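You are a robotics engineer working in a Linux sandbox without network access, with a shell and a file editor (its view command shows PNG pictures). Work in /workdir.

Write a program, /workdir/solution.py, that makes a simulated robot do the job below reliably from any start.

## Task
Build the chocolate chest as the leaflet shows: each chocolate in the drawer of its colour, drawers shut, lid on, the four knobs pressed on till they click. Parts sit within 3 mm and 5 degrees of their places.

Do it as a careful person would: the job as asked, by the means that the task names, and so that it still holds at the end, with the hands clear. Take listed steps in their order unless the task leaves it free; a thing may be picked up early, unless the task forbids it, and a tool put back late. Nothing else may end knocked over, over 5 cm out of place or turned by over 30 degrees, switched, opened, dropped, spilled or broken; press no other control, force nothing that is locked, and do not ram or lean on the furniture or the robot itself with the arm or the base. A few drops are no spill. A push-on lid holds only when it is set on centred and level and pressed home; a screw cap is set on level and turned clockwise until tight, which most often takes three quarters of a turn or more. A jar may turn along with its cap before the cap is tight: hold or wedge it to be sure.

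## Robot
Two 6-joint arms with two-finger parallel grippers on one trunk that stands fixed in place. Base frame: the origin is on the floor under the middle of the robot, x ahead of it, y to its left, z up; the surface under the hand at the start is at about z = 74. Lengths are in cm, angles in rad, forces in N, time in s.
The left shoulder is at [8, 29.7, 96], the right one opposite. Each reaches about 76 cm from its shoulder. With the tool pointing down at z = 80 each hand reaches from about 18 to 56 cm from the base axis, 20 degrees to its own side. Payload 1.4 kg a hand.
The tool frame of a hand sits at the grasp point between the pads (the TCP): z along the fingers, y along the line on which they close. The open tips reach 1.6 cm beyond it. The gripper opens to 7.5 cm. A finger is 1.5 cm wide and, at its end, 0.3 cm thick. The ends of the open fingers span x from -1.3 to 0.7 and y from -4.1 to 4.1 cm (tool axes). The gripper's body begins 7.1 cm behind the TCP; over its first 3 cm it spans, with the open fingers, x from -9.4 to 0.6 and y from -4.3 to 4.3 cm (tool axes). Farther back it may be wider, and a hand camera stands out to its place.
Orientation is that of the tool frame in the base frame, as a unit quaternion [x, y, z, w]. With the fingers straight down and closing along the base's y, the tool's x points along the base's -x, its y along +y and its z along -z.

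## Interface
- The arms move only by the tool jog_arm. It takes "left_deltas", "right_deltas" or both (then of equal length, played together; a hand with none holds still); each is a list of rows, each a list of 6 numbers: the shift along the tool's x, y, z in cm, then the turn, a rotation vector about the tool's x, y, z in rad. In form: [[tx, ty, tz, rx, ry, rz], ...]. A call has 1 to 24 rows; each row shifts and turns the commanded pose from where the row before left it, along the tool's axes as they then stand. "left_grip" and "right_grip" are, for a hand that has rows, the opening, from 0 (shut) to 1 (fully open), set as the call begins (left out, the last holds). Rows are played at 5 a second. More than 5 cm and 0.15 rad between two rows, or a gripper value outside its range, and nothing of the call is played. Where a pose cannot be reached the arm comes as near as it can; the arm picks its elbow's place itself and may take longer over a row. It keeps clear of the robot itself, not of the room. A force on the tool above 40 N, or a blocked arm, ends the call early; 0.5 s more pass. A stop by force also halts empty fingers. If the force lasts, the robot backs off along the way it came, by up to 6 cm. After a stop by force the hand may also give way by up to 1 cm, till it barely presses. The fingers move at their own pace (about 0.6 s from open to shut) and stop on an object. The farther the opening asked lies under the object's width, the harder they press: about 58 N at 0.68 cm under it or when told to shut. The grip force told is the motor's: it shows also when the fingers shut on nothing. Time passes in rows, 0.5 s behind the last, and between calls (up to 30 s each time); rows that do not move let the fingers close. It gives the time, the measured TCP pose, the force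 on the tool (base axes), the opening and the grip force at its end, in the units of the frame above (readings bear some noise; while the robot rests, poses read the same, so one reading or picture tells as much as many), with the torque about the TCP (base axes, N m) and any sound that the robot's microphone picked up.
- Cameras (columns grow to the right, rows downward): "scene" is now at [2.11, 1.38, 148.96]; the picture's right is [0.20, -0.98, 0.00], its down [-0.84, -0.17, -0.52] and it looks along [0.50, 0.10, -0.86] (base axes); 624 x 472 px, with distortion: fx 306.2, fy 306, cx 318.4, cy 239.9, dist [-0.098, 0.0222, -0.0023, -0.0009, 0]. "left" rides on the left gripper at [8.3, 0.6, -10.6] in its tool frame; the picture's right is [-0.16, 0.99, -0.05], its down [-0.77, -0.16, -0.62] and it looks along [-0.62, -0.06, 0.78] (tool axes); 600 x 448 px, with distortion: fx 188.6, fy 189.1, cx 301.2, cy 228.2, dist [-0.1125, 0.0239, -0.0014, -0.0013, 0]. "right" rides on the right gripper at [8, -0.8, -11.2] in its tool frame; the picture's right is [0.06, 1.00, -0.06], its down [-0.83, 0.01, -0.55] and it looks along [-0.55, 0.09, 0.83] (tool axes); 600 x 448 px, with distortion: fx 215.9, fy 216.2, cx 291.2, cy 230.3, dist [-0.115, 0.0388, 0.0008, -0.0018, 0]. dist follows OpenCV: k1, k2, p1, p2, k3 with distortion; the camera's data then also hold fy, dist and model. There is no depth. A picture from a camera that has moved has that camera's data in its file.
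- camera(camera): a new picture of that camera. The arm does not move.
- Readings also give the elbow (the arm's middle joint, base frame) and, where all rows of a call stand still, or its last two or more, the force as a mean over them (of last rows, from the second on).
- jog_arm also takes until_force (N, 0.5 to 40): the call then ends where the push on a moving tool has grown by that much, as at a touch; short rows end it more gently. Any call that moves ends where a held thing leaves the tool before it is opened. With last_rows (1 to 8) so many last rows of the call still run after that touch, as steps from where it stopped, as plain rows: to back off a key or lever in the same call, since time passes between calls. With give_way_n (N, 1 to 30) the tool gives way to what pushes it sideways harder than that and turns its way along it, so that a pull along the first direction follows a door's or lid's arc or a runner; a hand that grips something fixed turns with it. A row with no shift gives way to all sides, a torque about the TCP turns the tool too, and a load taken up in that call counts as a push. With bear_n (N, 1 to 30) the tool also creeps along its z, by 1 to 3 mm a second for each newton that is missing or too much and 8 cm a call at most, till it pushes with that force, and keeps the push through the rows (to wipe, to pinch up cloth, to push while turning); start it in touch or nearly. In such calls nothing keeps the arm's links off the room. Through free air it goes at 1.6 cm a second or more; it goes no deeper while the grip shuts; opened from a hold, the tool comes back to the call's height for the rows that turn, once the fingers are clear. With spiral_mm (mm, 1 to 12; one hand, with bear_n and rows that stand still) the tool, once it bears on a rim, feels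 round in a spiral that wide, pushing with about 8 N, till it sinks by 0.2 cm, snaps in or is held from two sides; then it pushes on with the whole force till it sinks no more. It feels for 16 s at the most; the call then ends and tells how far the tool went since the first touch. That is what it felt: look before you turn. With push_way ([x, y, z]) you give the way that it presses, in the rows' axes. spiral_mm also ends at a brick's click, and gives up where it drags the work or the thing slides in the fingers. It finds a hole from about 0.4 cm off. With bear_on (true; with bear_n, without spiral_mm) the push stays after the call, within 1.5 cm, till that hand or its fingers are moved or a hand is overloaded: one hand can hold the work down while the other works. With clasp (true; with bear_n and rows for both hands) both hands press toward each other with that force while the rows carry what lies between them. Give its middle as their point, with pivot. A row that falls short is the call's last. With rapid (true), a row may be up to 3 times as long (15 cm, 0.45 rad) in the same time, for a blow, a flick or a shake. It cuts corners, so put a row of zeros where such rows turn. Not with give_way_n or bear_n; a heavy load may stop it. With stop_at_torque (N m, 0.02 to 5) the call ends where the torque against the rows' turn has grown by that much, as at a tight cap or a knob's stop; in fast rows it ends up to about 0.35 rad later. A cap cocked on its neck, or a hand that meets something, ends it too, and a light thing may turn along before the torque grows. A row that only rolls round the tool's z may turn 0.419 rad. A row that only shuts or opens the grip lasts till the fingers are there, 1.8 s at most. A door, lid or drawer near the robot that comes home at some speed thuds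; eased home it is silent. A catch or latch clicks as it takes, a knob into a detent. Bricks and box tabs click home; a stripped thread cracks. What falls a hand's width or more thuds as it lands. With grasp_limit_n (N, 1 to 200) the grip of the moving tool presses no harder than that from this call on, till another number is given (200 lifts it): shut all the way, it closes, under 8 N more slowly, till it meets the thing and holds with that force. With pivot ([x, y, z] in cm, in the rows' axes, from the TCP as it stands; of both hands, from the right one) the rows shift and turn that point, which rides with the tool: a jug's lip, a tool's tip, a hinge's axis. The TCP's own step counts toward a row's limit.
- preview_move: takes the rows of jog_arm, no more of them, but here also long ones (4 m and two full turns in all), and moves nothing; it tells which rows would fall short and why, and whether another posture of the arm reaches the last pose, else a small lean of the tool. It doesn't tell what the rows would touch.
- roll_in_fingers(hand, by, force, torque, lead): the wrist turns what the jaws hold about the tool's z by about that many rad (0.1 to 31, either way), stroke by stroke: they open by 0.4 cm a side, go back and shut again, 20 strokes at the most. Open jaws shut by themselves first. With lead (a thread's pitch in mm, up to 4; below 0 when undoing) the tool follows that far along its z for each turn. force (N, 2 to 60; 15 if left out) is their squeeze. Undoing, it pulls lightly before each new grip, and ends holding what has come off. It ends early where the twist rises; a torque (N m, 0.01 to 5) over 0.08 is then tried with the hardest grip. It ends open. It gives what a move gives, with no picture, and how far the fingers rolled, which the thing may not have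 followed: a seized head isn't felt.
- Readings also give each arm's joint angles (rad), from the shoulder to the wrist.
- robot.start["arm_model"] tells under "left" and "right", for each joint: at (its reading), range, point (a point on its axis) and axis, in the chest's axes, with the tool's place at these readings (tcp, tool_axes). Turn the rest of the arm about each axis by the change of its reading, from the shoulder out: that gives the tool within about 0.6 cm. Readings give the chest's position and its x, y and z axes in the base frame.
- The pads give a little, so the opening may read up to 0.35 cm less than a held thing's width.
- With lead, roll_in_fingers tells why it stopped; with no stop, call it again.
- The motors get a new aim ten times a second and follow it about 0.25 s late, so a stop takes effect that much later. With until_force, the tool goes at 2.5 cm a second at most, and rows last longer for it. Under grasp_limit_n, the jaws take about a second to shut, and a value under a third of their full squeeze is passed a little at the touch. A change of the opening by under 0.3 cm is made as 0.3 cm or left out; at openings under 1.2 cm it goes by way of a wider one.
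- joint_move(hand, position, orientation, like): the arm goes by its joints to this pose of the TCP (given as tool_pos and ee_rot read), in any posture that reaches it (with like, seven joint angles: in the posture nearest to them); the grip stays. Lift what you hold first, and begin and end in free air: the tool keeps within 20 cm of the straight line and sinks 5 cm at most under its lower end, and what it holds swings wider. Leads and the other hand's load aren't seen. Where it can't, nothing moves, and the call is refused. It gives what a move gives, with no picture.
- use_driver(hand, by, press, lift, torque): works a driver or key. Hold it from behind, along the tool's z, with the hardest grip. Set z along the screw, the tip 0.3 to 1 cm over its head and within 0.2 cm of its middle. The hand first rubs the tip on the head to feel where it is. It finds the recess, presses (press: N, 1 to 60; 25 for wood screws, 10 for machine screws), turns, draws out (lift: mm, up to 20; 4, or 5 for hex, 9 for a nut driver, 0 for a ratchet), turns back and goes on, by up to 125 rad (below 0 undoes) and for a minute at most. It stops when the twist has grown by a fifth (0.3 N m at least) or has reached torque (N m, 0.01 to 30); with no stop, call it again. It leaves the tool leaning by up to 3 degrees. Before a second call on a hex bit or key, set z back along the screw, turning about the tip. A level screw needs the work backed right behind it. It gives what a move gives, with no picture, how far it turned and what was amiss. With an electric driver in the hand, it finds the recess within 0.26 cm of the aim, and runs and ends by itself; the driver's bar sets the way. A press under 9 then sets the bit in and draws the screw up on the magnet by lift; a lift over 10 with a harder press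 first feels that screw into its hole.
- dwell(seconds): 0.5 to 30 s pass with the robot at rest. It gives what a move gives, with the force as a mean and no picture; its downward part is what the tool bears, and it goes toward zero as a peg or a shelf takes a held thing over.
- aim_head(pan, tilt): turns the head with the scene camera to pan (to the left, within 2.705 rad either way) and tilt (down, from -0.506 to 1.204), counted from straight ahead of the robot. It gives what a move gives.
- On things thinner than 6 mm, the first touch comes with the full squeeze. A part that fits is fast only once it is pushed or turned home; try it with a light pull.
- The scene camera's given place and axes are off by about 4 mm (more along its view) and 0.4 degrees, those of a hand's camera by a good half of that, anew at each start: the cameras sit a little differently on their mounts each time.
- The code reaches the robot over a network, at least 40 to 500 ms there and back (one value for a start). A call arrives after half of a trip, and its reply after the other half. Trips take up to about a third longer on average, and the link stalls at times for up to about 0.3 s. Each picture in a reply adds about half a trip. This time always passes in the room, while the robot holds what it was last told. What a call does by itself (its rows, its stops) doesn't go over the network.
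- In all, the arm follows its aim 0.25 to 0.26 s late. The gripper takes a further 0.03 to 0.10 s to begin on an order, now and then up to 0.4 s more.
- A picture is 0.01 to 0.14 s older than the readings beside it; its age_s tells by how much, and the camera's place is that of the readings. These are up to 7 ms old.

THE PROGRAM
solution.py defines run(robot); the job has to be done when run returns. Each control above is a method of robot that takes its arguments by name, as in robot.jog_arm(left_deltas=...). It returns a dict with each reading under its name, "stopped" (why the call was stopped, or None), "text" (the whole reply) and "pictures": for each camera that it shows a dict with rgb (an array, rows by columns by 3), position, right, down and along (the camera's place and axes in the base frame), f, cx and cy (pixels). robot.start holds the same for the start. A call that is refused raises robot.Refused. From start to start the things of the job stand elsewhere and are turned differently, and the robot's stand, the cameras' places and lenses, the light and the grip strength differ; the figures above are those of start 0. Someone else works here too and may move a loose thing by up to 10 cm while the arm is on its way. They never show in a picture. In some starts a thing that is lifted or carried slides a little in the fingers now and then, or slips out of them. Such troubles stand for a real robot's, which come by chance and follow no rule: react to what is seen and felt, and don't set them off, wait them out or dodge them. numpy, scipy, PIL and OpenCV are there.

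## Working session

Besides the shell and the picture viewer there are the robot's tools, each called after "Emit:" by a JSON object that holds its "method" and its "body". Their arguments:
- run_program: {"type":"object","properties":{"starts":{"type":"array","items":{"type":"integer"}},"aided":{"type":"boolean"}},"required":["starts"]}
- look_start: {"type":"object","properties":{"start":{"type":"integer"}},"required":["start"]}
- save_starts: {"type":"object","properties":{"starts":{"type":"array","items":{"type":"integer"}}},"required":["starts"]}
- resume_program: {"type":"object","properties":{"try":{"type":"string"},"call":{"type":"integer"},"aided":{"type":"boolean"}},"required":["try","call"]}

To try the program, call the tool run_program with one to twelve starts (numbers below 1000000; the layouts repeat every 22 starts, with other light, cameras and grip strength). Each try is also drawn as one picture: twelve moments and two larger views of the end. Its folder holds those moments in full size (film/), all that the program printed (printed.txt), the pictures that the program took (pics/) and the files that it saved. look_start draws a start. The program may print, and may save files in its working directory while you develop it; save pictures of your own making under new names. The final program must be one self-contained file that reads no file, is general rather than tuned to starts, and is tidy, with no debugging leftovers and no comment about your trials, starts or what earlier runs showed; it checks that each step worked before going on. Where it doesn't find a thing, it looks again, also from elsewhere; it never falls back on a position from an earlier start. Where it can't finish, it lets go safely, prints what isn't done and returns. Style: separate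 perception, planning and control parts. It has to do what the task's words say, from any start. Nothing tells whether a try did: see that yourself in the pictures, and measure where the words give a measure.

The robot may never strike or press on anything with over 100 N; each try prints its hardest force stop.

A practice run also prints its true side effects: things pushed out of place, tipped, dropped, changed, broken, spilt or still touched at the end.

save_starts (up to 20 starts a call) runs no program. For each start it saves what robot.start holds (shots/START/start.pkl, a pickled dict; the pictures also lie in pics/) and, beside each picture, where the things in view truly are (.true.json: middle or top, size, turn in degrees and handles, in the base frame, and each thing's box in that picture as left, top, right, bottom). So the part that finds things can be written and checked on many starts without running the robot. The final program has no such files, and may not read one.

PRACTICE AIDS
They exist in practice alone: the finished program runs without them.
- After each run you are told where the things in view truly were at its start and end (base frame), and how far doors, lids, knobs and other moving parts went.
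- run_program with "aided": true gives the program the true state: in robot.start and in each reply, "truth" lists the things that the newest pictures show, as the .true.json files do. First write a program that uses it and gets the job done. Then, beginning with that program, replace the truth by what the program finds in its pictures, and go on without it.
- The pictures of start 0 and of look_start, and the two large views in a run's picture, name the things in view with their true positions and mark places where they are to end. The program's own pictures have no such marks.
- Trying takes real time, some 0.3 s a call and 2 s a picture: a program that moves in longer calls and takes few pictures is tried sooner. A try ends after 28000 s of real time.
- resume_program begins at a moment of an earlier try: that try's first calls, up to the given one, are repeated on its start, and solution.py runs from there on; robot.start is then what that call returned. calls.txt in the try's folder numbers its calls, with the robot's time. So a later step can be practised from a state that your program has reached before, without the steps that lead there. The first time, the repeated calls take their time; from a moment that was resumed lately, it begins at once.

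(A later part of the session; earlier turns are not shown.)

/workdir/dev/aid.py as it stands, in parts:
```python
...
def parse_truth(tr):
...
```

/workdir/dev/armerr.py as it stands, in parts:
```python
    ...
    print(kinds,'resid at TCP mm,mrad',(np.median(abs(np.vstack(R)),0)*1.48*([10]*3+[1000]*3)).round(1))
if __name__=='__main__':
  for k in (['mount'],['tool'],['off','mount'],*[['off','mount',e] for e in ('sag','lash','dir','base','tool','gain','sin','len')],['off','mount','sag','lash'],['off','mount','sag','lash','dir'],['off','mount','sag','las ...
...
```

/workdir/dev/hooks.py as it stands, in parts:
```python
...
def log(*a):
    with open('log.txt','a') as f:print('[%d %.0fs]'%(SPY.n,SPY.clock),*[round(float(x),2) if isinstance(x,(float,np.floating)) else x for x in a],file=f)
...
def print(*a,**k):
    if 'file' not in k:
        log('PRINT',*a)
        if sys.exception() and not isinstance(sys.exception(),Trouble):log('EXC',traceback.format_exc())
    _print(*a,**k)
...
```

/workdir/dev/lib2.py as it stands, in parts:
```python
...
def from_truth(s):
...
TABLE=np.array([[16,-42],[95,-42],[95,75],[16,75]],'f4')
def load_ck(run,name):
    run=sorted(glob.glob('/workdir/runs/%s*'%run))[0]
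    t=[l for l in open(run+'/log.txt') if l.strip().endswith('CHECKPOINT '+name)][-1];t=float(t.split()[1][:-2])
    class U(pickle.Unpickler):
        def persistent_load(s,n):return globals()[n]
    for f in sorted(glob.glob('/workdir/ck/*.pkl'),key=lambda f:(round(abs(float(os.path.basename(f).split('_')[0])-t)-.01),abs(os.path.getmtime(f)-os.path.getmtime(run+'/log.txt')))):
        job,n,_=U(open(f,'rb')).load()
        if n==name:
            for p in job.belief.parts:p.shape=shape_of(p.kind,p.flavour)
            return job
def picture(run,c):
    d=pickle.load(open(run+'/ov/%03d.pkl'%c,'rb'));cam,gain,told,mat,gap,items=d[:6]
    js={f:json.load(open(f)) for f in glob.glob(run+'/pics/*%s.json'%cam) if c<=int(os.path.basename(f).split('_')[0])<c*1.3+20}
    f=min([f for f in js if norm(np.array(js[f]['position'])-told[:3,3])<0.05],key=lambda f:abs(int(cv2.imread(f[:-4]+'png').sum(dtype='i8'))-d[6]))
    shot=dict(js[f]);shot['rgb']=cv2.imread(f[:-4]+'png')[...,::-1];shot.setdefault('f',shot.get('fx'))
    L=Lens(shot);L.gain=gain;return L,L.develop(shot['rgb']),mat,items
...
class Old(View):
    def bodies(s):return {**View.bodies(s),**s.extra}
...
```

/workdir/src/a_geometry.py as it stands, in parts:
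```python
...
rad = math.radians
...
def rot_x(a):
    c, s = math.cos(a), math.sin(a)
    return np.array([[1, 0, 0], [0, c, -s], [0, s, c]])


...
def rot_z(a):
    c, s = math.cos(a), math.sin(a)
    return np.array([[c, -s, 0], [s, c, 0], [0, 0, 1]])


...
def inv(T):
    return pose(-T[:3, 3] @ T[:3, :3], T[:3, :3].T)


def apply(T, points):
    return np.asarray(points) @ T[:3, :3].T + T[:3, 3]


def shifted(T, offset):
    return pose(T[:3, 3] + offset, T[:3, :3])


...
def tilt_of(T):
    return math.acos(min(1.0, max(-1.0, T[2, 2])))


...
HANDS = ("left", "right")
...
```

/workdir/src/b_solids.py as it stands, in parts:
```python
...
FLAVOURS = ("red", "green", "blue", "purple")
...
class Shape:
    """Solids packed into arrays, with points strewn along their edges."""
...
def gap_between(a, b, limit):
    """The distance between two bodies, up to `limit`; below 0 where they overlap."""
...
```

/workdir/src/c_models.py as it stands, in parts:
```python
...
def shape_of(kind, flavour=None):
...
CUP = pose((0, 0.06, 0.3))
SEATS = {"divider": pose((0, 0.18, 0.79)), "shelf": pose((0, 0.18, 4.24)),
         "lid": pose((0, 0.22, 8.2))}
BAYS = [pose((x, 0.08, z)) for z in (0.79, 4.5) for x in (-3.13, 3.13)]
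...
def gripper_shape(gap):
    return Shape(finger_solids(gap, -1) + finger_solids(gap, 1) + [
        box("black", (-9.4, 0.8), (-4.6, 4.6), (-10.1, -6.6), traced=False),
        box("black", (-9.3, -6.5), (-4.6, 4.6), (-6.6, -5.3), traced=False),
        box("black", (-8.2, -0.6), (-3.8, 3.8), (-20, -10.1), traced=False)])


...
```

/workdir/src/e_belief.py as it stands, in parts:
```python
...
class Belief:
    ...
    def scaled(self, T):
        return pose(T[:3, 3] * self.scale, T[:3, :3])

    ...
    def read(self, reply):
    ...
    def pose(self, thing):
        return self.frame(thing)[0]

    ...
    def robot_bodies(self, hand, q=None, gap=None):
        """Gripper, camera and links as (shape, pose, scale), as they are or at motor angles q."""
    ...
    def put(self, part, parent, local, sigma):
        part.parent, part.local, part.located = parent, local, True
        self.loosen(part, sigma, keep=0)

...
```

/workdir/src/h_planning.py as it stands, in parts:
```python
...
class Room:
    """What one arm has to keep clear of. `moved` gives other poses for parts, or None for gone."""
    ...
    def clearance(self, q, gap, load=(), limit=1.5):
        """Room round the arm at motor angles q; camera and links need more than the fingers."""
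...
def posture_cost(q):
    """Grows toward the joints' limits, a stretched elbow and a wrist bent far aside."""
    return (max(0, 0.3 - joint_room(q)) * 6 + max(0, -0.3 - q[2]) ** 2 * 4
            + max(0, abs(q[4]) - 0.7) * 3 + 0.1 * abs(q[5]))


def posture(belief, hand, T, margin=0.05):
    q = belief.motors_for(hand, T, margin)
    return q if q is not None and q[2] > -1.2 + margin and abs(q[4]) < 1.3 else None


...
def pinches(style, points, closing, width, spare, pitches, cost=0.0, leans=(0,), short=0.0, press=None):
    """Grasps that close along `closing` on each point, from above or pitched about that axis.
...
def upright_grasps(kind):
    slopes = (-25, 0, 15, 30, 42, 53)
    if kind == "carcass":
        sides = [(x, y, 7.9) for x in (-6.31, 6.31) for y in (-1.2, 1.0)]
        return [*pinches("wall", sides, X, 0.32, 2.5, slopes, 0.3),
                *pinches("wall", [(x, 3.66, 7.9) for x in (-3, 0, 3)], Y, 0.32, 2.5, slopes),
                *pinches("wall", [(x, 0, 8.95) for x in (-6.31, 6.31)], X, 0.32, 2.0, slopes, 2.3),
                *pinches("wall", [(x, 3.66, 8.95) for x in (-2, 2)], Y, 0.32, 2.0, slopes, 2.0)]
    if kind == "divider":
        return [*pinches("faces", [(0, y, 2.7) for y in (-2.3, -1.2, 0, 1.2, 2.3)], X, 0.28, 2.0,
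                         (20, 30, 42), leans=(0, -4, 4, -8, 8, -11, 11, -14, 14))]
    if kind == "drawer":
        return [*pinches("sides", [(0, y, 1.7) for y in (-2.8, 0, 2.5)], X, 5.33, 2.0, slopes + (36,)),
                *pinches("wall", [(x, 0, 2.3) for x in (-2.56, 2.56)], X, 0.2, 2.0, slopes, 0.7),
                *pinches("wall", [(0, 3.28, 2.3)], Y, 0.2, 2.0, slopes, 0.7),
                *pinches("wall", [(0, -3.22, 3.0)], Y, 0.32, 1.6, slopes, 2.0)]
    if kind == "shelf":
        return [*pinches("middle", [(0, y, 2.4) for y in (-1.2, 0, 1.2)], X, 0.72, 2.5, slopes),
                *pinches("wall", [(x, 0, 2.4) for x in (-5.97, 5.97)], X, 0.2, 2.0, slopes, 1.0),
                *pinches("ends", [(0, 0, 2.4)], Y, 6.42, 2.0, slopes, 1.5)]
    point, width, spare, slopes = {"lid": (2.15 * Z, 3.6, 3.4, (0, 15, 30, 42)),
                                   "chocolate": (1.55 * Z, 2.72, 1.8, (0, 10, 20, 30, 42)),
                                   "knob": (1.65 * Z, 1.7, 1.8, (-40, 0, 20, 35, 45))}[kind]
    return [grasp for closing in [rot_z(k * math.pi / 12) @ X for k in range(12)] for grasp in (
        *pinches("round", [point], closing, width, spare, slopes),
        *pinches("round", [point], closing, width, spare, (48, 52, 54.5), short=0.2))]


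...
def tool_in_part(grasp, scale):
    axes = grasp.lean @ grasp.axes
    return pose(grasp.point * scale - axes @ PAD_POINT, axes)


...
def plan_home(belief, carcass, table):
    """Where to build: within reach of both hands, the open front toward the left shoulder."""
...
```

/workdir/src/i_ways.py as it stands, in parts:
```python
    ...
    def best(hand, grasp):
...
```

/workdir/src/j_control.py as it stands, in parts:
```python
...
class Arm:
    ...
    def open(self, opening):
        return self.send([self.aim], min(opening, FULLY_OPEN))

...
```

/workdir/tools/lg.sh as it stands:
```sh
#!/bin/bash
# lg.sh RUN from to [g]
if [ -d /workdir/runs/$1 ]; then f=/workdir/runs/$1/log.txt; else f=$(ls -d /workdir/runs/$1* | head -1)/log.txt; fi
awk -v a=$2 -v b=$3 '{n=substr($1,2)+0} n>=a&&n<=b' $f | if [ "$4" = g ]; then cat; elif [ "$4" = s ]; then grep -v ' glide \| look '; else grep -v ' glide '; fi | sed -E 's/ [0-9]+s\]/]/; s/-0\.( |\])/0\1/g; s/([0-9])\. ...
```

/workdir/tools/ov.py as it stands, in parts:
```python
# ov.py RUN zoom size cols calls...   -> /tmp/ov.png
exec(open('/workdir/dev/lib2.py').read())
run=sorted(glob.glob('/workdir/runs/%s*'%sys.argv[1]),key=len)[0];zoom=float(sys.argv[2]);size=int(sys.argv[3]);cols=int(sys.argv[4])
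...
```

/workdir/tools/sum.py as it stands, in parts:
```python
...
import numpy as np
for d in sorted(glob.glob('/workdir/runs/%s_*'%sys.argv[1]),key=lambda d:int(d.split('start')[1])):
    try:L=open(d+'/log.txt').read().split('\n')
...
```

View /tmp/ov.png

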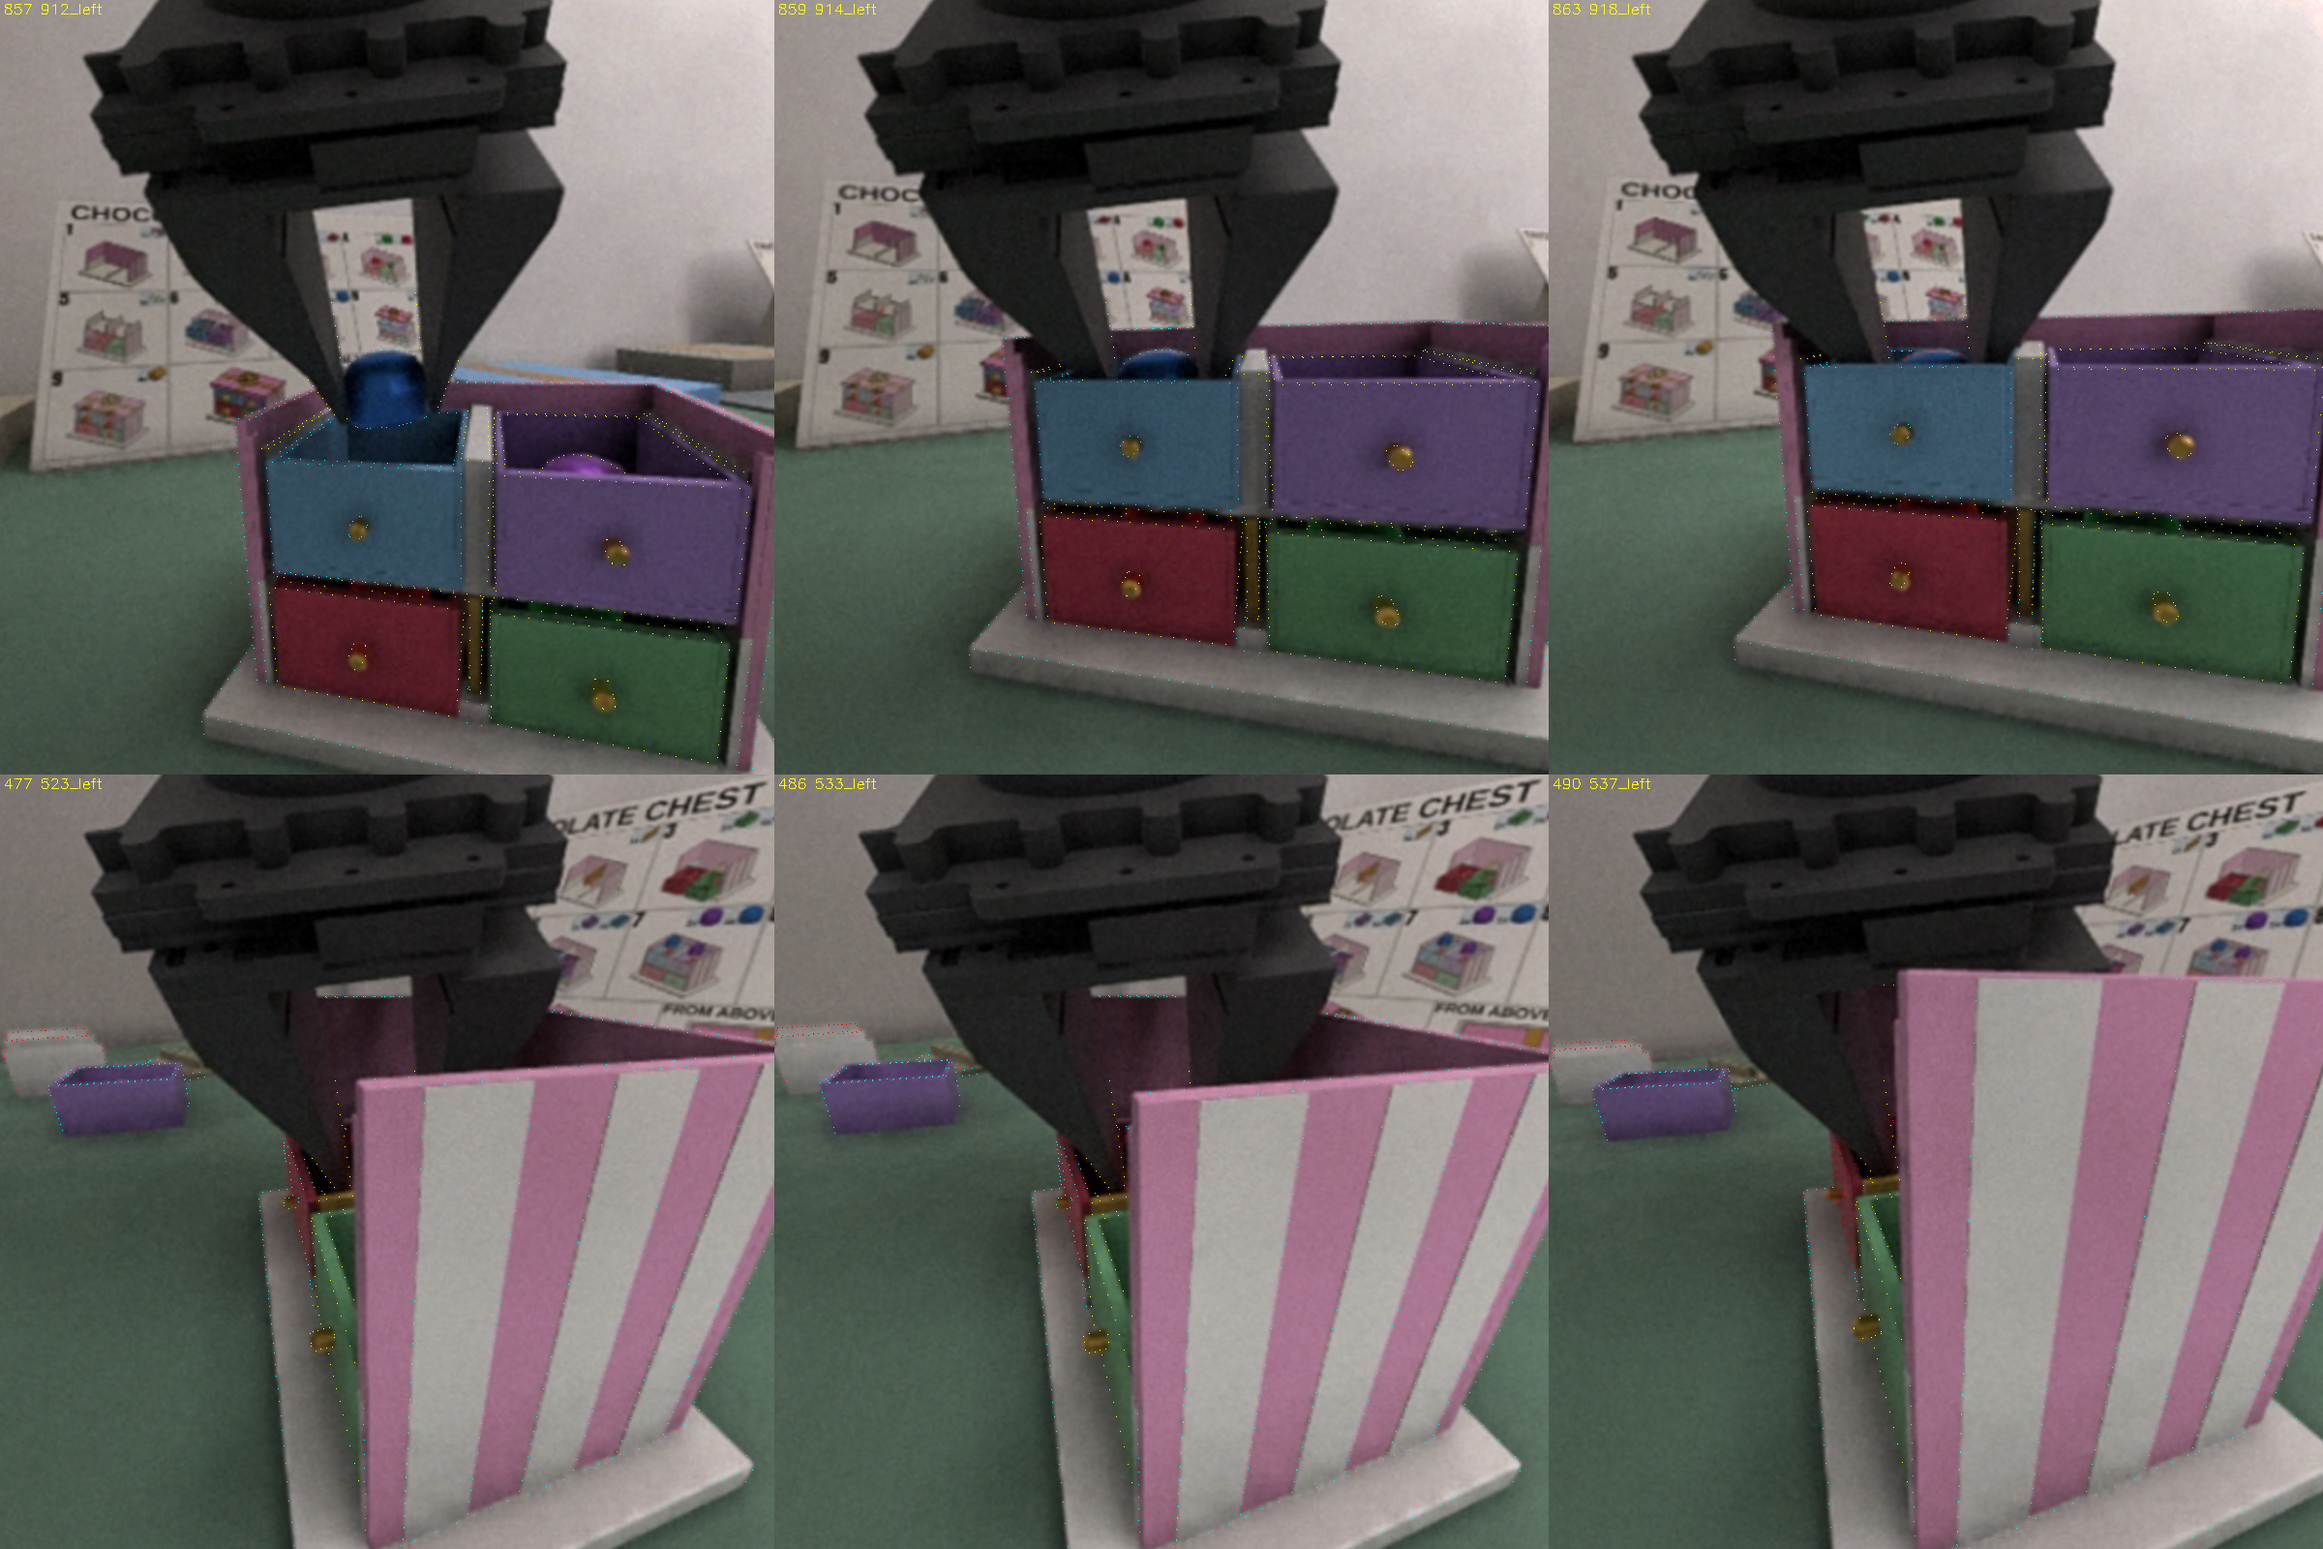

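```bash
cd /workdir; cat > /tmp/cs.py <<'E'
exec(open('/workdir/dev/lib2.py').read())
import re
rows=[]
for d in sorted(sum([glob.glob('runs/%s_*'%a) for a in sys.argv[1:]],[])):
    if not os.path.exists(d+'/log.txt'):continue
    cur=None
    for l in open(d+'/log.txt'):
        m=re.match(r'\[(\d+) \d+s\] STEER (\w+) chocolate \[([^]]*)\] (\w+)',l)
        if m:
            z=float(m[3].split()[1])
            if cur is None and z==1.2 and os.path.exists(f:=d+'/ov/%03d.pkl'%int(m[1])):
                o=pickle.load(open(f,'rb'));it={k:(T,s) for k,T,s,*_ in o[5]};hand=o[0]
                D,s=it['drawer',m[2]];C=inv(D)@it['chocolate',m[2]][0];U=inv(D)@it[hand][0];K=inv(it['carcass',None][0])@D
                cl=[]
                for y,zz in((-.2,.45),(.08,.2)):
                    V=shifted(U,np.array([0,y+.06,.3+zz+1.3*tilt_of(C)])*s-C[:3,3])
                    cl.append(min(gap_between((gripper_shape(round(o[4],1)),D@V,1),(shape_of(*k),T,s),1.) for k,(T,_) in it.items() if k!=hand and k[0] in('drawer','carcass','shelf','divider')))
                cur=dict(run=d[5:].replace('start',''),h=hand[0],up=int(K[2,3]>3),x=int(K[0,3]>0),pitch=math.degrees(math.atan2(-U[2,0],-U[2,2])),head=math.degrees(math.atan2(-U[1,1],-U[0,1])),lean=math.degrees(tilt_of(C)),cl=min(cl),f='',s=s,t='');rows.append(cur)
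            if cur and m[4]=='False':cur['f']+={3.4:'a',1.2:'b',.45:'c',.2:'d'}.get(z,'?')
        elif cur and ('PRINT' in l or 'TRUE' in l):cur['t']=re.sub(' +',' ',l.split('chocolate')[-1].strip());cur=None
for r in sorted(rows,key=lambda r:r['cl']):print('%(run)s %(h)s u%(up)d x%(x)d p%(pitch).0f h%(head).0f l%(lean).0f c%(cl).2f %(f)s %(t)s'%r)
E
python3 /tmp/cs.py 038 046
```

```text
046_45 l u1 x0 p43 h14 l7 c-0.35 ccccc does not go in.
046_52 r u1 x1 p21 h-0 l1 c-0.31 ddcdd does not go in.
046_45 l u0 x0 p30 h75 l6 c-0.27 ccccb does not go in.
046_46 r u0 x1 p9 h75 l6 c-0.23  [ 1.2 -2.7 0.1] 0
046_44 l u0 x1 p31 h-77 l7 c-0.21  [-0.5 1.1 0.9] 0
046_51 l u0 x1 p32 h-74 l5 c-0.21 d [-0.3 -2.2 0.7] 0
046_47 l u0 x0 p11 h-74 l6 c-0.19  does not sit right.
046_46 r u1 x0 p20 h60 l1 c-0.17  [ 0.4 -0.5 1.2] 0
046_47 l u0 x0 p10 h-75 l11 c-0.17  [-0.2 0.7 0.5] 0
046_47 r u0 x1 p-0 h90 l6 c-0.16 d [ 0.9 -0.5 0.5] 0
046_50 l u1 x0 p21 h0 l1 c-0.12 dc [-0.3 1.1 1.1] 0
046_45 l u0 x0 p8 h-76 l6 c-0.08  [ 0.3 -2.2 -0.1] 0
046_50 r u0 x1 p9 h76 l6 c-0.08  [ 1. -4.5 0.2] 0
038_6 r u0 x1 p18 h74 l10 c-0.07  [676 944s] PRINT the hand does not get to the knob; trying again
038_0 r u0 x1 p10 h74 l11 c-0.07 cc [927 1385s] PRINT DONE
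046_44 r u0 x0 p29 h75 l5 c-0.04  [1.4 1.1 0.9] 0
046_47 l u1 x1 p21 h1 l0 c-0.02  [ 0.1 -0.5 1.2] 0
038_9 l u0 x1 p-0 h91 l11 c0.01  [308 452s] PRINT the shelf is not in the hand; trying again
046_52 l u0 x1 p-1 h90 l7 c0.02  [-0.8 -2.7 2.3] 90
046_47 l u1 x0 p21 h-1 l1 c0.04  [-0.9 -0. 1.2] 0
046_44 l u1 x1 p31 h-0 l1 c0.04  [0.8 1. 2.1] 0
046_51 r u0 x0 p32 h75 l6 c0.05  [ 1.7 -1.4 0.7] 0
046_46 l u0 x0 p11 h-75 l6 c0.06  [-0.4 -2.2 0.1] 0
046_46 l u1 x1 p22 h-0 l0 c0.07  [ 0.3 -1.5 1.2] 0
046_50 r u0 x0 p32 h76 l6 c0.08  [ 2.4 -0.9 0.2] 0
046_49 l u0 x0 p10 h-75 l11 c0.08  [-0.8 2.3 0.6] 0
046_45 l u1 x1 p22 h-1 l1 c0.08  [ 1.9 -0.6 0.3] 0
046_49 l u0 x0 p10 h-76 l6 c0.09  does not sit right.
046_44 l u1 x0 p33 h1 l1 c0.10  [0.8 1.8 2.1] 0
046_52 l u1 x1 p21 h-0 l1 c0.10  [-0.1 -0.5 0.8] 0
038_3 r u0 x1 p0 h91 l11 c0.11  [455 788s] PRINT the shelf does not go in; trying again
038_11 r u0 x1 p-0 h90 l11 c0.13  [678 956s] PRINT the purple drawer does not shut; trying again
046_52 l u1 x0 p22 h-0 l0 c0.14  [1.4 0.8 0.8] 0
046_52 l u0 x0 p11 h-75 l6 c0.16 c [ 0.1 -2.6 0.3] 0
046_50 l u1 x1 p21 h-1 l0 c0.16  [-0.3 -1.8 1.1] 0
046_49 l u0 x1 p9 h75 l6 c0.18  [ 2.1 -2.2 0.6] 0
038_4 r u0 x1 p-2 h104 l11 c0.29  [738 1173s] PRINT the right hand does not get to its place; trying again
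046_45 r u0 x1 p11 h90 l5 c0.30  [-0.8 0.7 -0.1] 0
038_5 l u0 x1 p9 h90 l11 c0.33  [436 750s] PRINT the shelf does not go in; trying again
046_49 l u1 x0 p16 h-0 l1 c0.37 c [-1. -3. 1.6] 0
046_49 r u1 x1 p11 h0 l1 c0.38  [-0.7 -0.7 1.6] 0
```

```bash
cd /workdir; cat > /tmp/cs2.py <<'E'
exec(open('/workdir/dev/lib2.py').read())
import re
for d in sorted(sum([glob.glob('runs/%s*'%a) for a in sys.argv[1:]],[])):
    if not os.path.exists(d+'/log.txt'):continue
    out=''
    for l in open(d+'/log.txt'):
        m=re.match(r'\[(\d+) \d+s\] (STEER|INSERTED) (\w+) chocolate \[([^]]*)\] ?(\w*)',l)
        if m and os.path.exists(f:=d+'/ov/%03d.pkl'%int(m[1])):
            o=pickle.load(open(f,'rb'));it={k:(T,s) for k,T,s,*_ in o[5]};D,s=it['drawer',m[3]];C=inv(D)@it['chocolate',m[3]][0]
            tr={k:t for k,T,t in parse_truth(o[8])};R=(o[7]@D)[:3,:3]
            z=m[4].split()[1] if m[2]=='STEER' else 'END'
            if z in('3.4','0.45'):continue
            b=(apply(C,shape_of('chocolate','red').middle*s)-np.array([0,.06,.3+1.135])*s)*10
            t=''
            if m[3]+' chocolate' in tr and m[3]+' drawer' in tr:
                c=tr[m[3]+' chocolate'];t=((np.array(c['centre'])-tr[m[3]+' drawer']['centre'])@R+(shape_of('drawer','red').middle-[0,.06,.3+1.135])*s)*10
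                t='T%d,%d,%d'%tuple(t.round())+(' %s'%c.get('size') if z=='END' else '')
            out+=' %s%s B%d,%d,%d %s|'%(z,'!'*(m[5]=='False'),*b.round(),t)
            if z=='END':print(d[5:].replace('start',''),out[-150:],'%.0f'%math.degrees(tilt_of(C)));out=''
E
python3 /tmp/cs2.py 046; python3 - <<'E'
import json
t=json.load(open('/workdir/shots/0/pics/000_scene.true.json'));t=t.get('things',t) if isinstance(t,dict) else t
print([x for x in t if 'choc' in x['name']][0])
E
```

```text
046_44  1.2 B0,-4,13 T0,-3,13| 0.2 B0,1,4 T-1,0,5| END B0,1,0 T-1,1,0 [2.8, 2.8, 2.3]| 0
046_44  1.2 B0,-4,12 T0,-3,12| 0.2 B0,-1,4 T0,-2,4| END B0,0,0 T1,0,0 [2.8, 2.8, 2.3]| 0
046_44  1.2 B0,-3,10 T0,-2,11| 0.2 B0,0,4 T0,1,4| END B0,0,0 T1,2,0 [2.8, 2.8, 2.3]| 0
046_44  1.2 B0,-2,12 T1,-2,12| 0.2 B0,1,4 T0,1,4| END B0,0,0 T0,1,0 [2.8, 2.8, 2.3]| 0
046_45  1.2 B0,-3,14 T-1,-3,13| 0.2 B0,-1,3 T0,-1,2| END B0,0,1 T0,0,0 [2.9, 2.9, 2.3]| 0
046_45  B-1,-4,15 T6,-7,18| 1.2 B-1,-1,15 T9,-4,18| 1.2! B-3,-6,14 T6,-9,18| 1.2 B1,-3,14 T0,-2,12| 0.2 B1,-3,5 T0,-2,3| END B1,-2,1 T0,-2,0 [2.9, 2.9, 2.3]| 1
046_45  1.2 B0,-2,11 T0,-3,11| 0.2 B0,0,3 T0,-1,5| END B0,0,1 T1,0,-1 [2.9, 2.9, 2.3]| 0
046_46  1.2 B0,-3,14 T-1,-4,15| 0.2 B0,-3,5 T-1,-3,6| END B2,-2,0 T0,1,0 [2.6, 2.6, 2.1]| 1
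046_46  1.2 B0,-3,13 T-1,-2,12| 0.2 B0,-3,3 T0,-1,3| END B-1,-2,0 T-1,-1,0 [2.6, 2.6, 2.1]| 1
046_46  1.2 B0,-1,12 T-1,-2,12| 0.2 B0,0,2 T0,-2,4| END B1,0,0 T0,-1,0 [2.6, 2.6, 2.1]| 0
046_46  1.2 B0,-2,10 T1,-2,10| 0.2 B-2,-2,4 T-2,-2,6| END B-1,-1,1 T-1,0,0 [2.6, 2.6, 2.1]| 0
046_47  1.2 B0,-3,13 T1,-4,13| 0.2! B0,-3,6 T0,-3,6| 1.2 B1,-2,13 T1,-2,13| 0.2 B0,-2,5 T-1,-2,5| END B-1,1,0 T0,0,0 [2.6, 2.6, 2.1]| 0
046_47  1.2 B1,-3,11 T0,-3,10| 0.2 B1,-3,5 T-1,-2,5| END B-5,-1,4 T0,0,0 [2.6, 2.6, 2.1]| 1
046_47  1.2 B1,-4,13 T0,-3,13| 0.2 B1,-3,6 T0,-3,6| END B0,0,1 T0,0,0 [2.6, 2.6, 2.1]| 0
046_47  1.2 B0,-2,10 T1,-2,11| 0.2 B0,0,3 T1,-1,4| END B1,0,1 T0,0,0 [2.6, 2.6, 2.1]| 0
046_47  1.2 B0,-1,11 T0,-1,11| 0.2 B0,1,4 T-1,1,3| END B0,1,1 T0,1,0 [2.6, 2.6, 2.1]| 0
046_49  1.2 B0,-3,11 T0,-3,13| 0.2 B0,-3,1 T0,-3,3| END B1,0,1 T1,-1,0 [2.5, 2.5, 2.1]| 0
046_49  1.2 B1,-2,12 T0,-1,11| 0.2 B1,-1,3 T1,0,3| END B0,-4,1 T-1,0,0 [2.5, 2.5, 2.1]| 1
046_49  1.2 B1,-3,13 T0,-3,12| 0.2 B1,0,5 T1,0,5| END B0,2,1 T0,2,0 [2.5, 2.5, 2.1]| 0
046_49  1.2 B0,-2,11 T0,-3,10| 0.2 B0,0,3 T-2,1,2| END B-1,0,1 T-1,0,1 [2.5, 2.5, 2.1]| 0
046_49  1.2 B0,-1,12 T0,-3,14| 1.2 B0,-1,11 T1,-1,11| 0.2 B0,2,4 T0,2,3| END B0,0,1 T0,1,1 [2.5, 2.5, 2.1]| 0
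046_50  1.2 B0,-4,14 T1,-4,12| 0.2 B-1,-3,5 T0,-3,4| END B-1,-1,1 T0,-2,-1 [2.8, 2.8, 2.3]| 1
046_50  1.2 B0,-4,12 T2,-4,11| 0.2 B-2,-2,4 T-1,-2,4| END B1,-1,1 T1,0,-1 [2.8, 2.8, 2.3]| 0
046_50  1.2 B0,-2,11 T0,-2,11| 0.2 B0,2,1 T-1,0,1| END B0,1,2 T0,1,-1 [2.8, 2.8, 2.3]| 0
046_50  1.2 B0,-2,12 T-1,-2,10| 0.2! B0,8,2 T-1,-1,8| 1.2 B0,-1,11 T1,0,10| 1.2 B-1,-3,11 T-1,-2,9| 0.2 B-1,0,4 T-1,0,3| END B0,1,1 T-1,1,-1 [2.8, 2.8, 2.3]| 0
046_51  1.2 B1,-4,12 T1,-4,11| 0.2! B0,-2,6 T0,-2,6| 1.2 B1,-2,13 T0,-2,13| 0.2 B1,-1,4 T1,0,3| END B-1,0,-1 T0,0,0 [2.8, 2.8, 2.3]| 0
046_51  1.2 B0,-4,15 T1,-5,14| 0.2 B0,0,3 T0,0,3| END B0,0,1 T1,1,0 [2.8, 2.8, 2.3]| 0
046_52  1.2 B0,-2,12 T-2,-2,12| 0.2 B1,-2,3 T0,-1,3| END B-2,0,1 T-1,0,2 [2.6, 2.6, 2.1]| 0
046_52  1.2 B1,-4,13 T1,-4,13| 1.2 B1,-2,13 T1,2,14| 0.2 B1,-2,4 T1,3,5| END B1,-1,0 T0,1,0 [2.6, 2.6, 2.1]| 1
046_52 2! B-1,-1,6 T-1,-2,7| 1.2 B-1,-3,12 T-1,-6,14| 0.2! B-1,-3,5 T0,-6,7| 1.2 B0,-3,10 T0,-3,12| 0.2 B0,-1,2 T0,-1,4| END B0,0,0 T-1,-1,0 [2.6, 2.6, 2.1]| 0
046_52  1.2 B0,-2,11 T0,-2,12| 0.2 B0,1,1 T1,1,3| END B0,1,1 T1,1,0 [2.6, 2.6, 2.1]| 0
{'name': 'red foil chocolate', 'centre': [63.4, -7.0, 75.2], 'size': [2.8, 2.8, 2.3], 'yaw': -81.0, 'tilt': 0, 'foot_top_z': [74.0, 76.3]}
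```

```bash
cd /workdir; cat > /tmp/seat.py <<'E'
exec(open('/workdir/dev/lib2.py').read())
def scene(s,scale,upper):
    B,P=from_truth(s);B['scale'][0]=scale;C=P['carcass']
    for k,p in P.items():p.located=p is C
    B.put(C,None,shifted(plan_home(B,C,TABLE),-Z*B.table),np.zeros(6))
    D=[P[f+' drawer'] for f in FLAVOURS]
    for d,b in list(zip(D,BAYS))[:2+2*upper]:B.put(d,C,B.scaled(b),np.zeros(6))
    for k in ('divider','shelf')[:1+upper]:B.put(P[k],C,B.scaled(SEATS[k]),np.zeros(6))
    return B,P,D
if __name__=='__main__':
  for bay in range(4):
    B,P,D=scene(0,float(sys.argv[1]),bay>1);seat=B.pose(D[bay])@B.scaled(shifted(CUP,(0,-.05,.25)))
    for h in HANDS:
        room=Room(B,h,None,False)
        for lean in (0,6,11):
            o=[]
            for pitch in (-10,0,10,20,30,42):
                g=next(pinches('round',[1.55*Z],Y,2.72,1.8,(pitch,)));best=None
                for yaw in range(0,360,10):
                    for side in (1,-1)[:1+bool(lean)]:
                        U=seat@pose(Z*1.3*rad(lean),rot_z(rad(yaw))@rot_x(side*rad(lean)))@tool_in_part(g,B.scale)
                        q=posture(B,h,U,.15);q2=posture(B,h,shifted(U,4*Z))
                        if q is None or q2 is None:continue
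                        gs=gripper_shape(round(2.72*B.scale+.3,1));tipless=shifted(U,Z*0)
                        b=B.robot_bodies(h,q,2.72*B.scale+.3)
                        pts=apply(U,gs.skin[gs.skin[:,2]<1.0])
                        c=min(room.clearance(q,2.72*B.scale+.3),1)
                        c=min([gap_between(x,y,1.) for x in b[:2] for y in [(Shape(sh.solids[:4]) if len(sh.solids)==7 else sh,T,k) for sh,T,k in room.bodies[:-1]]]) if c>-.35 else c
                        V=inv(seat)@U
                        if best is None or c>best[0]:best=(c,math.degrees(math.atan2(-V[1,1],-V[0,1])),max(posture_cost(q),posture_cost(q2)))
                o.append('p%d:'%pitch+('--' if best is None else '%.2f h%d q%.1f'%best))
            print(bay,h[0],'l%d'%lean,' | '.join(o))
E
time python3 /tmp/seat.py 0.93
```

```text
0 l l0 p-10:-0.52 h90 q0.5 | p0:-0.11 h-90 q0.3 | p10:-0.20 h-90 q0.3 | p20:-0.22 h80 q0.2 | p30:0.23 h70 q0.1 | p42:-0.08 h70 q0.1
0 l l6 p-10:-0.41 h120 q1.1 | p0:0.25 h-90 q0.2 | p10:0.31 h-80 q0.1 | p20:-0.01 h90 q0.2 | p30:0.18 h80 q0.1 | p42:-0.01 h80 q0.2
0 l l11 p-10:-0.42 h110 q0.2 | p0:0.26 h-100 q0.2 | p10:0.29 h-100 q0.4 | p20:0.15 h100 q0.2 | p30:0.12 h90 q0.2 | p42:0.03 h90 q0.3
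0 r l0 p-10:-0.36 h-170 q0.2 | p0:-0.28 h-10 q0.3 | p10:-0.32 h180 q0.3 | p20:-0.22 h80 q0.0 | p30:0.23 h70 q0.0 | p42:-0.08 h70 q0.0
0 r l6 p-10:-0.02 h180 q0.2 | p0:-0.04 h180 q0.2 | p10:-0.07 h180 q0.2 | p20:-0.01 h90 q0.0 | p30:0.18 h80 q0.0 | p42:-0.01 h80 q0.0
0 r l11 p-10:-0.22 h170 q0.1 | p0:-0.20 h170 q0.1 | p10:-0.23 h180 q0.2 | p20:0.15 h100 q0.0 | p30:0.12 h90 q0.0 | p42:0.03 h90 q0.0
1 l l0 p-10:-0.52 h-90 q0.5 | p0:-0.11 h90 q0.3 | p10:-0.20 h90 q0.3 | p20:-0.22 h-80 q0.2 | p30:0.23 h-70 q0.1 | p42:-0.08 h-70 q0.2
1 l l6 p-10:-0.42 h-120 q1.1 | p0:0.25 h90 q0.2 | p10:0.31 h80 q0.1 | p20:-0.01 h-90 q0.2 | p30:0.18 h-80 q0.1 | p42:-0.01 h-80 q0.2
1 l l11 p-10:-0.41 h-110 q0.2 | p0:0.26 h100 q0.2 | p10:0.29 h100 q0.4 | p20:0.15 h-100 q0.2 | p30:0.12 h-90 q0.2 | p42:0.03 h-90 q0.3
1 r l0 p-10:-0.17 h140 q0.1 | p0:-0.09 h130 q0.1 | p10:-0.20 h90 q0.0 | p20:-0.43 h0 q0.1 | p30:-0.10 h-20 q0.9 | p42:-0.29 h-10 q0.6
1 r l6 p-10:-0.02 h180 q0.2 | p0:0.25 h90 q0.0 | p10:0.31 h80 q0.0 | p20:-0.12 h-9 q0.2 | p30:-0.22 h-9 q0.2 | p42:-0.24 h0 q0.2
1 r l11 p-10:-0.16 h130 q0.1 | p0:0.26 h100 q0.0 | p10:0.29 h100 q0.0 | p20:-0.06 h80 q0.0 | p30:-0.18 h10 q0.1 | p42:-0.25 h0 q0.2
2 l l0 p-10:-0.03 h-90 q0.5 | p0:0.34 h-90 q0.5 | p10:0.59 h-90 q0.6 | p20:0.51 h-90 q1.0 | p30:0.44 h-90 q1.7 | p42:0.19 h90 q1.1
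2 l l6 p-10:0.02 h-100 q0.2 | p0:0.34 h-90 q0.2 | p10:0.50 h-100 q0.4 | p20:0.55 h100 q0.2 | p30:0.34 h-90 q0.3 | p42:0.20 h90 q0.3
2 l l11 p-10:0.15 h-100 q0.2 | p0:0.26 h-100 q0.2 | p10:0.34 h-100 q0.4 | p20:0.36 h-100 q0.9 | p30:0.24 h100 q0.7 | p42:0.03 h90 q0.3
2 r l0 p-10:0.23 h180 q0.3 | p0:0.23 h0 q0.9 | p10:0.59 h90 q0.3 | p20:0.51 h90 q0.0 | p30:0.40 h90 q0.0 | p42:0.19 h90 q0.0
2 r l6 p-10:0.00 h-170 q0.8 | p0:0.09 h100 q3.5 | p10:0.49 h100 q0.2 | p20:0.55 h100 q0.0 | p30:0.34 h90 q0.0 | p42:0.20 h90 q0.0
2 r l11 p-10:-0.12 h149 q0.2 | p0:0.24 h100 q2.2 | p10:0.34 h100 q0.1 | p20:0.36 h100 q0.0 | p30:0.24 h100 q0.0 | p42:0.03 h90 q0.0
3 l l0 p-10:-0.03 h90 q0.4 | p0:0.34 h90 q0.4 | p10:0.59 h90 q0.5 | p20:0.51 h-90 q0.5 | p30:0.44 h90 q1.6 | p42:0.19 h-90 q1.3
3 l l6 p-10:0.02 h100 q0.2 | p0:0.34 h90 q0.2 | p10:0.50 h100 q0.4 | p20:0.55 h-100 q0.2 | p30:0.34 h90 q0.3 | p42:0.20 h-90 q0.4
3 l l11 p-10:0.15 h100 q0.2 | p0:0.26 h100 q0.2 | p10:0.34 h-100 q0.2 | p20:0.36 h-100 q0.2 | p30:0.24 h-100 q0.7 | p42:0.03 h-90 q0.3
3 r l0 p-10:0.23 h180 q0.2 | p0:0.34 h90 q0.1 | p10:0.59 h90 q0.0 | p20:0.51 h90 q0.0 | p30:0.44 h90 q0.0 | p42:-0.04 h0 q0.2
3 r l6 p-10:0.02 h100 q1.8 | p0:0.34 h90 q0.1 | p10:0.50 h100 q0.0 | p20:0.51 h100 q0.0 | p30:0.34 h90 q0.0 | p42:0.06 h10 q0.2
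3 r l11 p-10:0.15 h100 q1.3 | p0:0.26 h100 q0.0 | p10:0.34 h100 q0.0 | p20:0.36 h100 q0.0 | p30:0.12 h90 q0.0 | p42:0.00 h20 q0.2
real	0m27.763s
user	0m27.487s
sys	0m0.067s
```

```bash
cd /workdir; tools/lg.sh 046_start47 478 503 | cut -c1-150; tools/lg.sh 046_start49 358 364 | cut -c1-150;  python3 tools/ov.py 046_start47 2 250 2 486 498 >/dev/null; cp /tmp/ov.png /tmp/a.png;  python3 tools/ov.py 046_start49 2 250 1 363 >/dev/null; python3 -c "
import cv2,numpy as np
cv2.imwrite('/tmp/a.png',np.hstack([cv2.imread('/tmp/a.png'),cv2.imread('/tmp/ov.png')]))"
```

```text
[478] look l [0.1 0.3 0 0 0 0] 2 | red choc 0 0.00 0.00 0.00 [0 0 0 0 0 0] | red drawer 0 0.00 0.00 0.00 [0 0 0 0 0 0] | carcass 1 0.90 0.95 0.75 [0 0
[478] STEER red choc [0.08 0.2] True [0.3 -2.4 2.3] [0.3 -2.4 2.3] F [-2 1 2]
[481] look l [0.2 0.2 0.2 0 -0.1 0.1] 4 | red choc 0 0.00 0.00 0.00 [0 0 0 0 0 0] | red drawer 1 0.77 0.86 0.07 [5.9 -2.5 0.7 -0.1 0 -1.4] | carcass 1
[481] LOOKAT [43 -1 77]
[486] look l [0.5 -0.2 0.3 0 0.1 0.1] 5 | red choc 1 1.00 1.00 1.00 [-5.1 1.8 3.7 0.9 0.9 0] | carcass 1 0.68 0.83 0.91 [-2.4 4.6 0 0 0 -2.9]
[486] INSERTED red choc [-5.4 -1 3.7 0.6 1.2 29.9]
[486] PRINT Setback: the red choc does not sit right.
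[490] SURVEY missing [] wall [0.14 -0.99 0 70.1] off ['knob 13.3 0']
[490] PICK red drawer left peg [0 -4.45 1.45] 42 0 at [44 -0.6 0.9] -134 up [0 0 1]
[493] look l [0 0 -0.5 0.1 0.1 -0.1] 4 | red drawer 1 0.63 0.96 1.00 [-2 -1.6 0.3 1.5 -1.5 -0.5] | carcass 1 0.74 0.87 0.75 [0 0 0 0 0 0.1]
[495] look l [-0.1 0 -0.1 0 0 0] 4 | red drawer 1 0.68 0.94 0.92 [-0.2 0.7 -0.3 0.4 0 -0.2] | carcass 1 0.81 0.92 0.64 [0 0 0 0 0 0.1]
[499] gap 0.0 of 0.37 45.2
[502] look l [0 0.1 0.5 -0.1 -0.1 0] 5 | red drawer 0 0.22 0.50 0.46 [0 -0.1 0 0 0 0]
[502] PRINT Setback: the red drawer is not in the hand.
[358] look l [0.4 0.1 0 -0.1 0.1 0.1] 5 | green choc 0 0.00 0.00 0.00 [0 0 0 0 0 0] | green drawer 0 0.90 0.31 0.12 [0 0 0 0 0 0] | carcass 1 0.77 0.7
[358] LOOKAT [47 4 77]
[363] look l [-0.1 0.2 0.1 -0.1 0.1 0] 8 | green choc 1 1.00 1.00 0.99 [-3.3 1.2 1 -0.2 -1 0] | carcass 1 0.83 0.80 0.94 [-1.2 2.8 0 0 0 -1.2]
[363] INSERTED green choc [-0.4 -3.5 1 0.7 -0.8 105]
[363] PRINT Setback: the green choc does not sit right.Traceback (most recent call last):
  File "/workdir/tools/ov.py", line 8, in <module>
    d=pickle.load(open(run+'/ov/%03d.pkl'%c,'rb'));cam,gain,told,mat,gap,items=d[:6]
                  ~~~~^^^^^^^^^^^^^^^^^^^^^^^^^^^
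FileNotFoundError: [Errno 2] No such file or directory: '/workdir/runs/046_start47/ov/498.pkl'
Traceback (most recent call last):
  File "<string>", line 3, in <module>
    cv2.imwrite('/tmp/a.png',np.hstack([cv2.imread('/tmp/a.png'),cv2.imread('/tmp/ov.png')]))
                             ~~~~~~~~~^^^^^^^^^^^^^^^^^^^^^^^^^^^^^^^^^^^^^^^^^^^^^^^^^^^^^^
ValueError: all the input array dimensions except for the concatenation axis must match exactly, but along dimension 0, the array at index 0 has size 1600 and the array at index 1 has size 500
```

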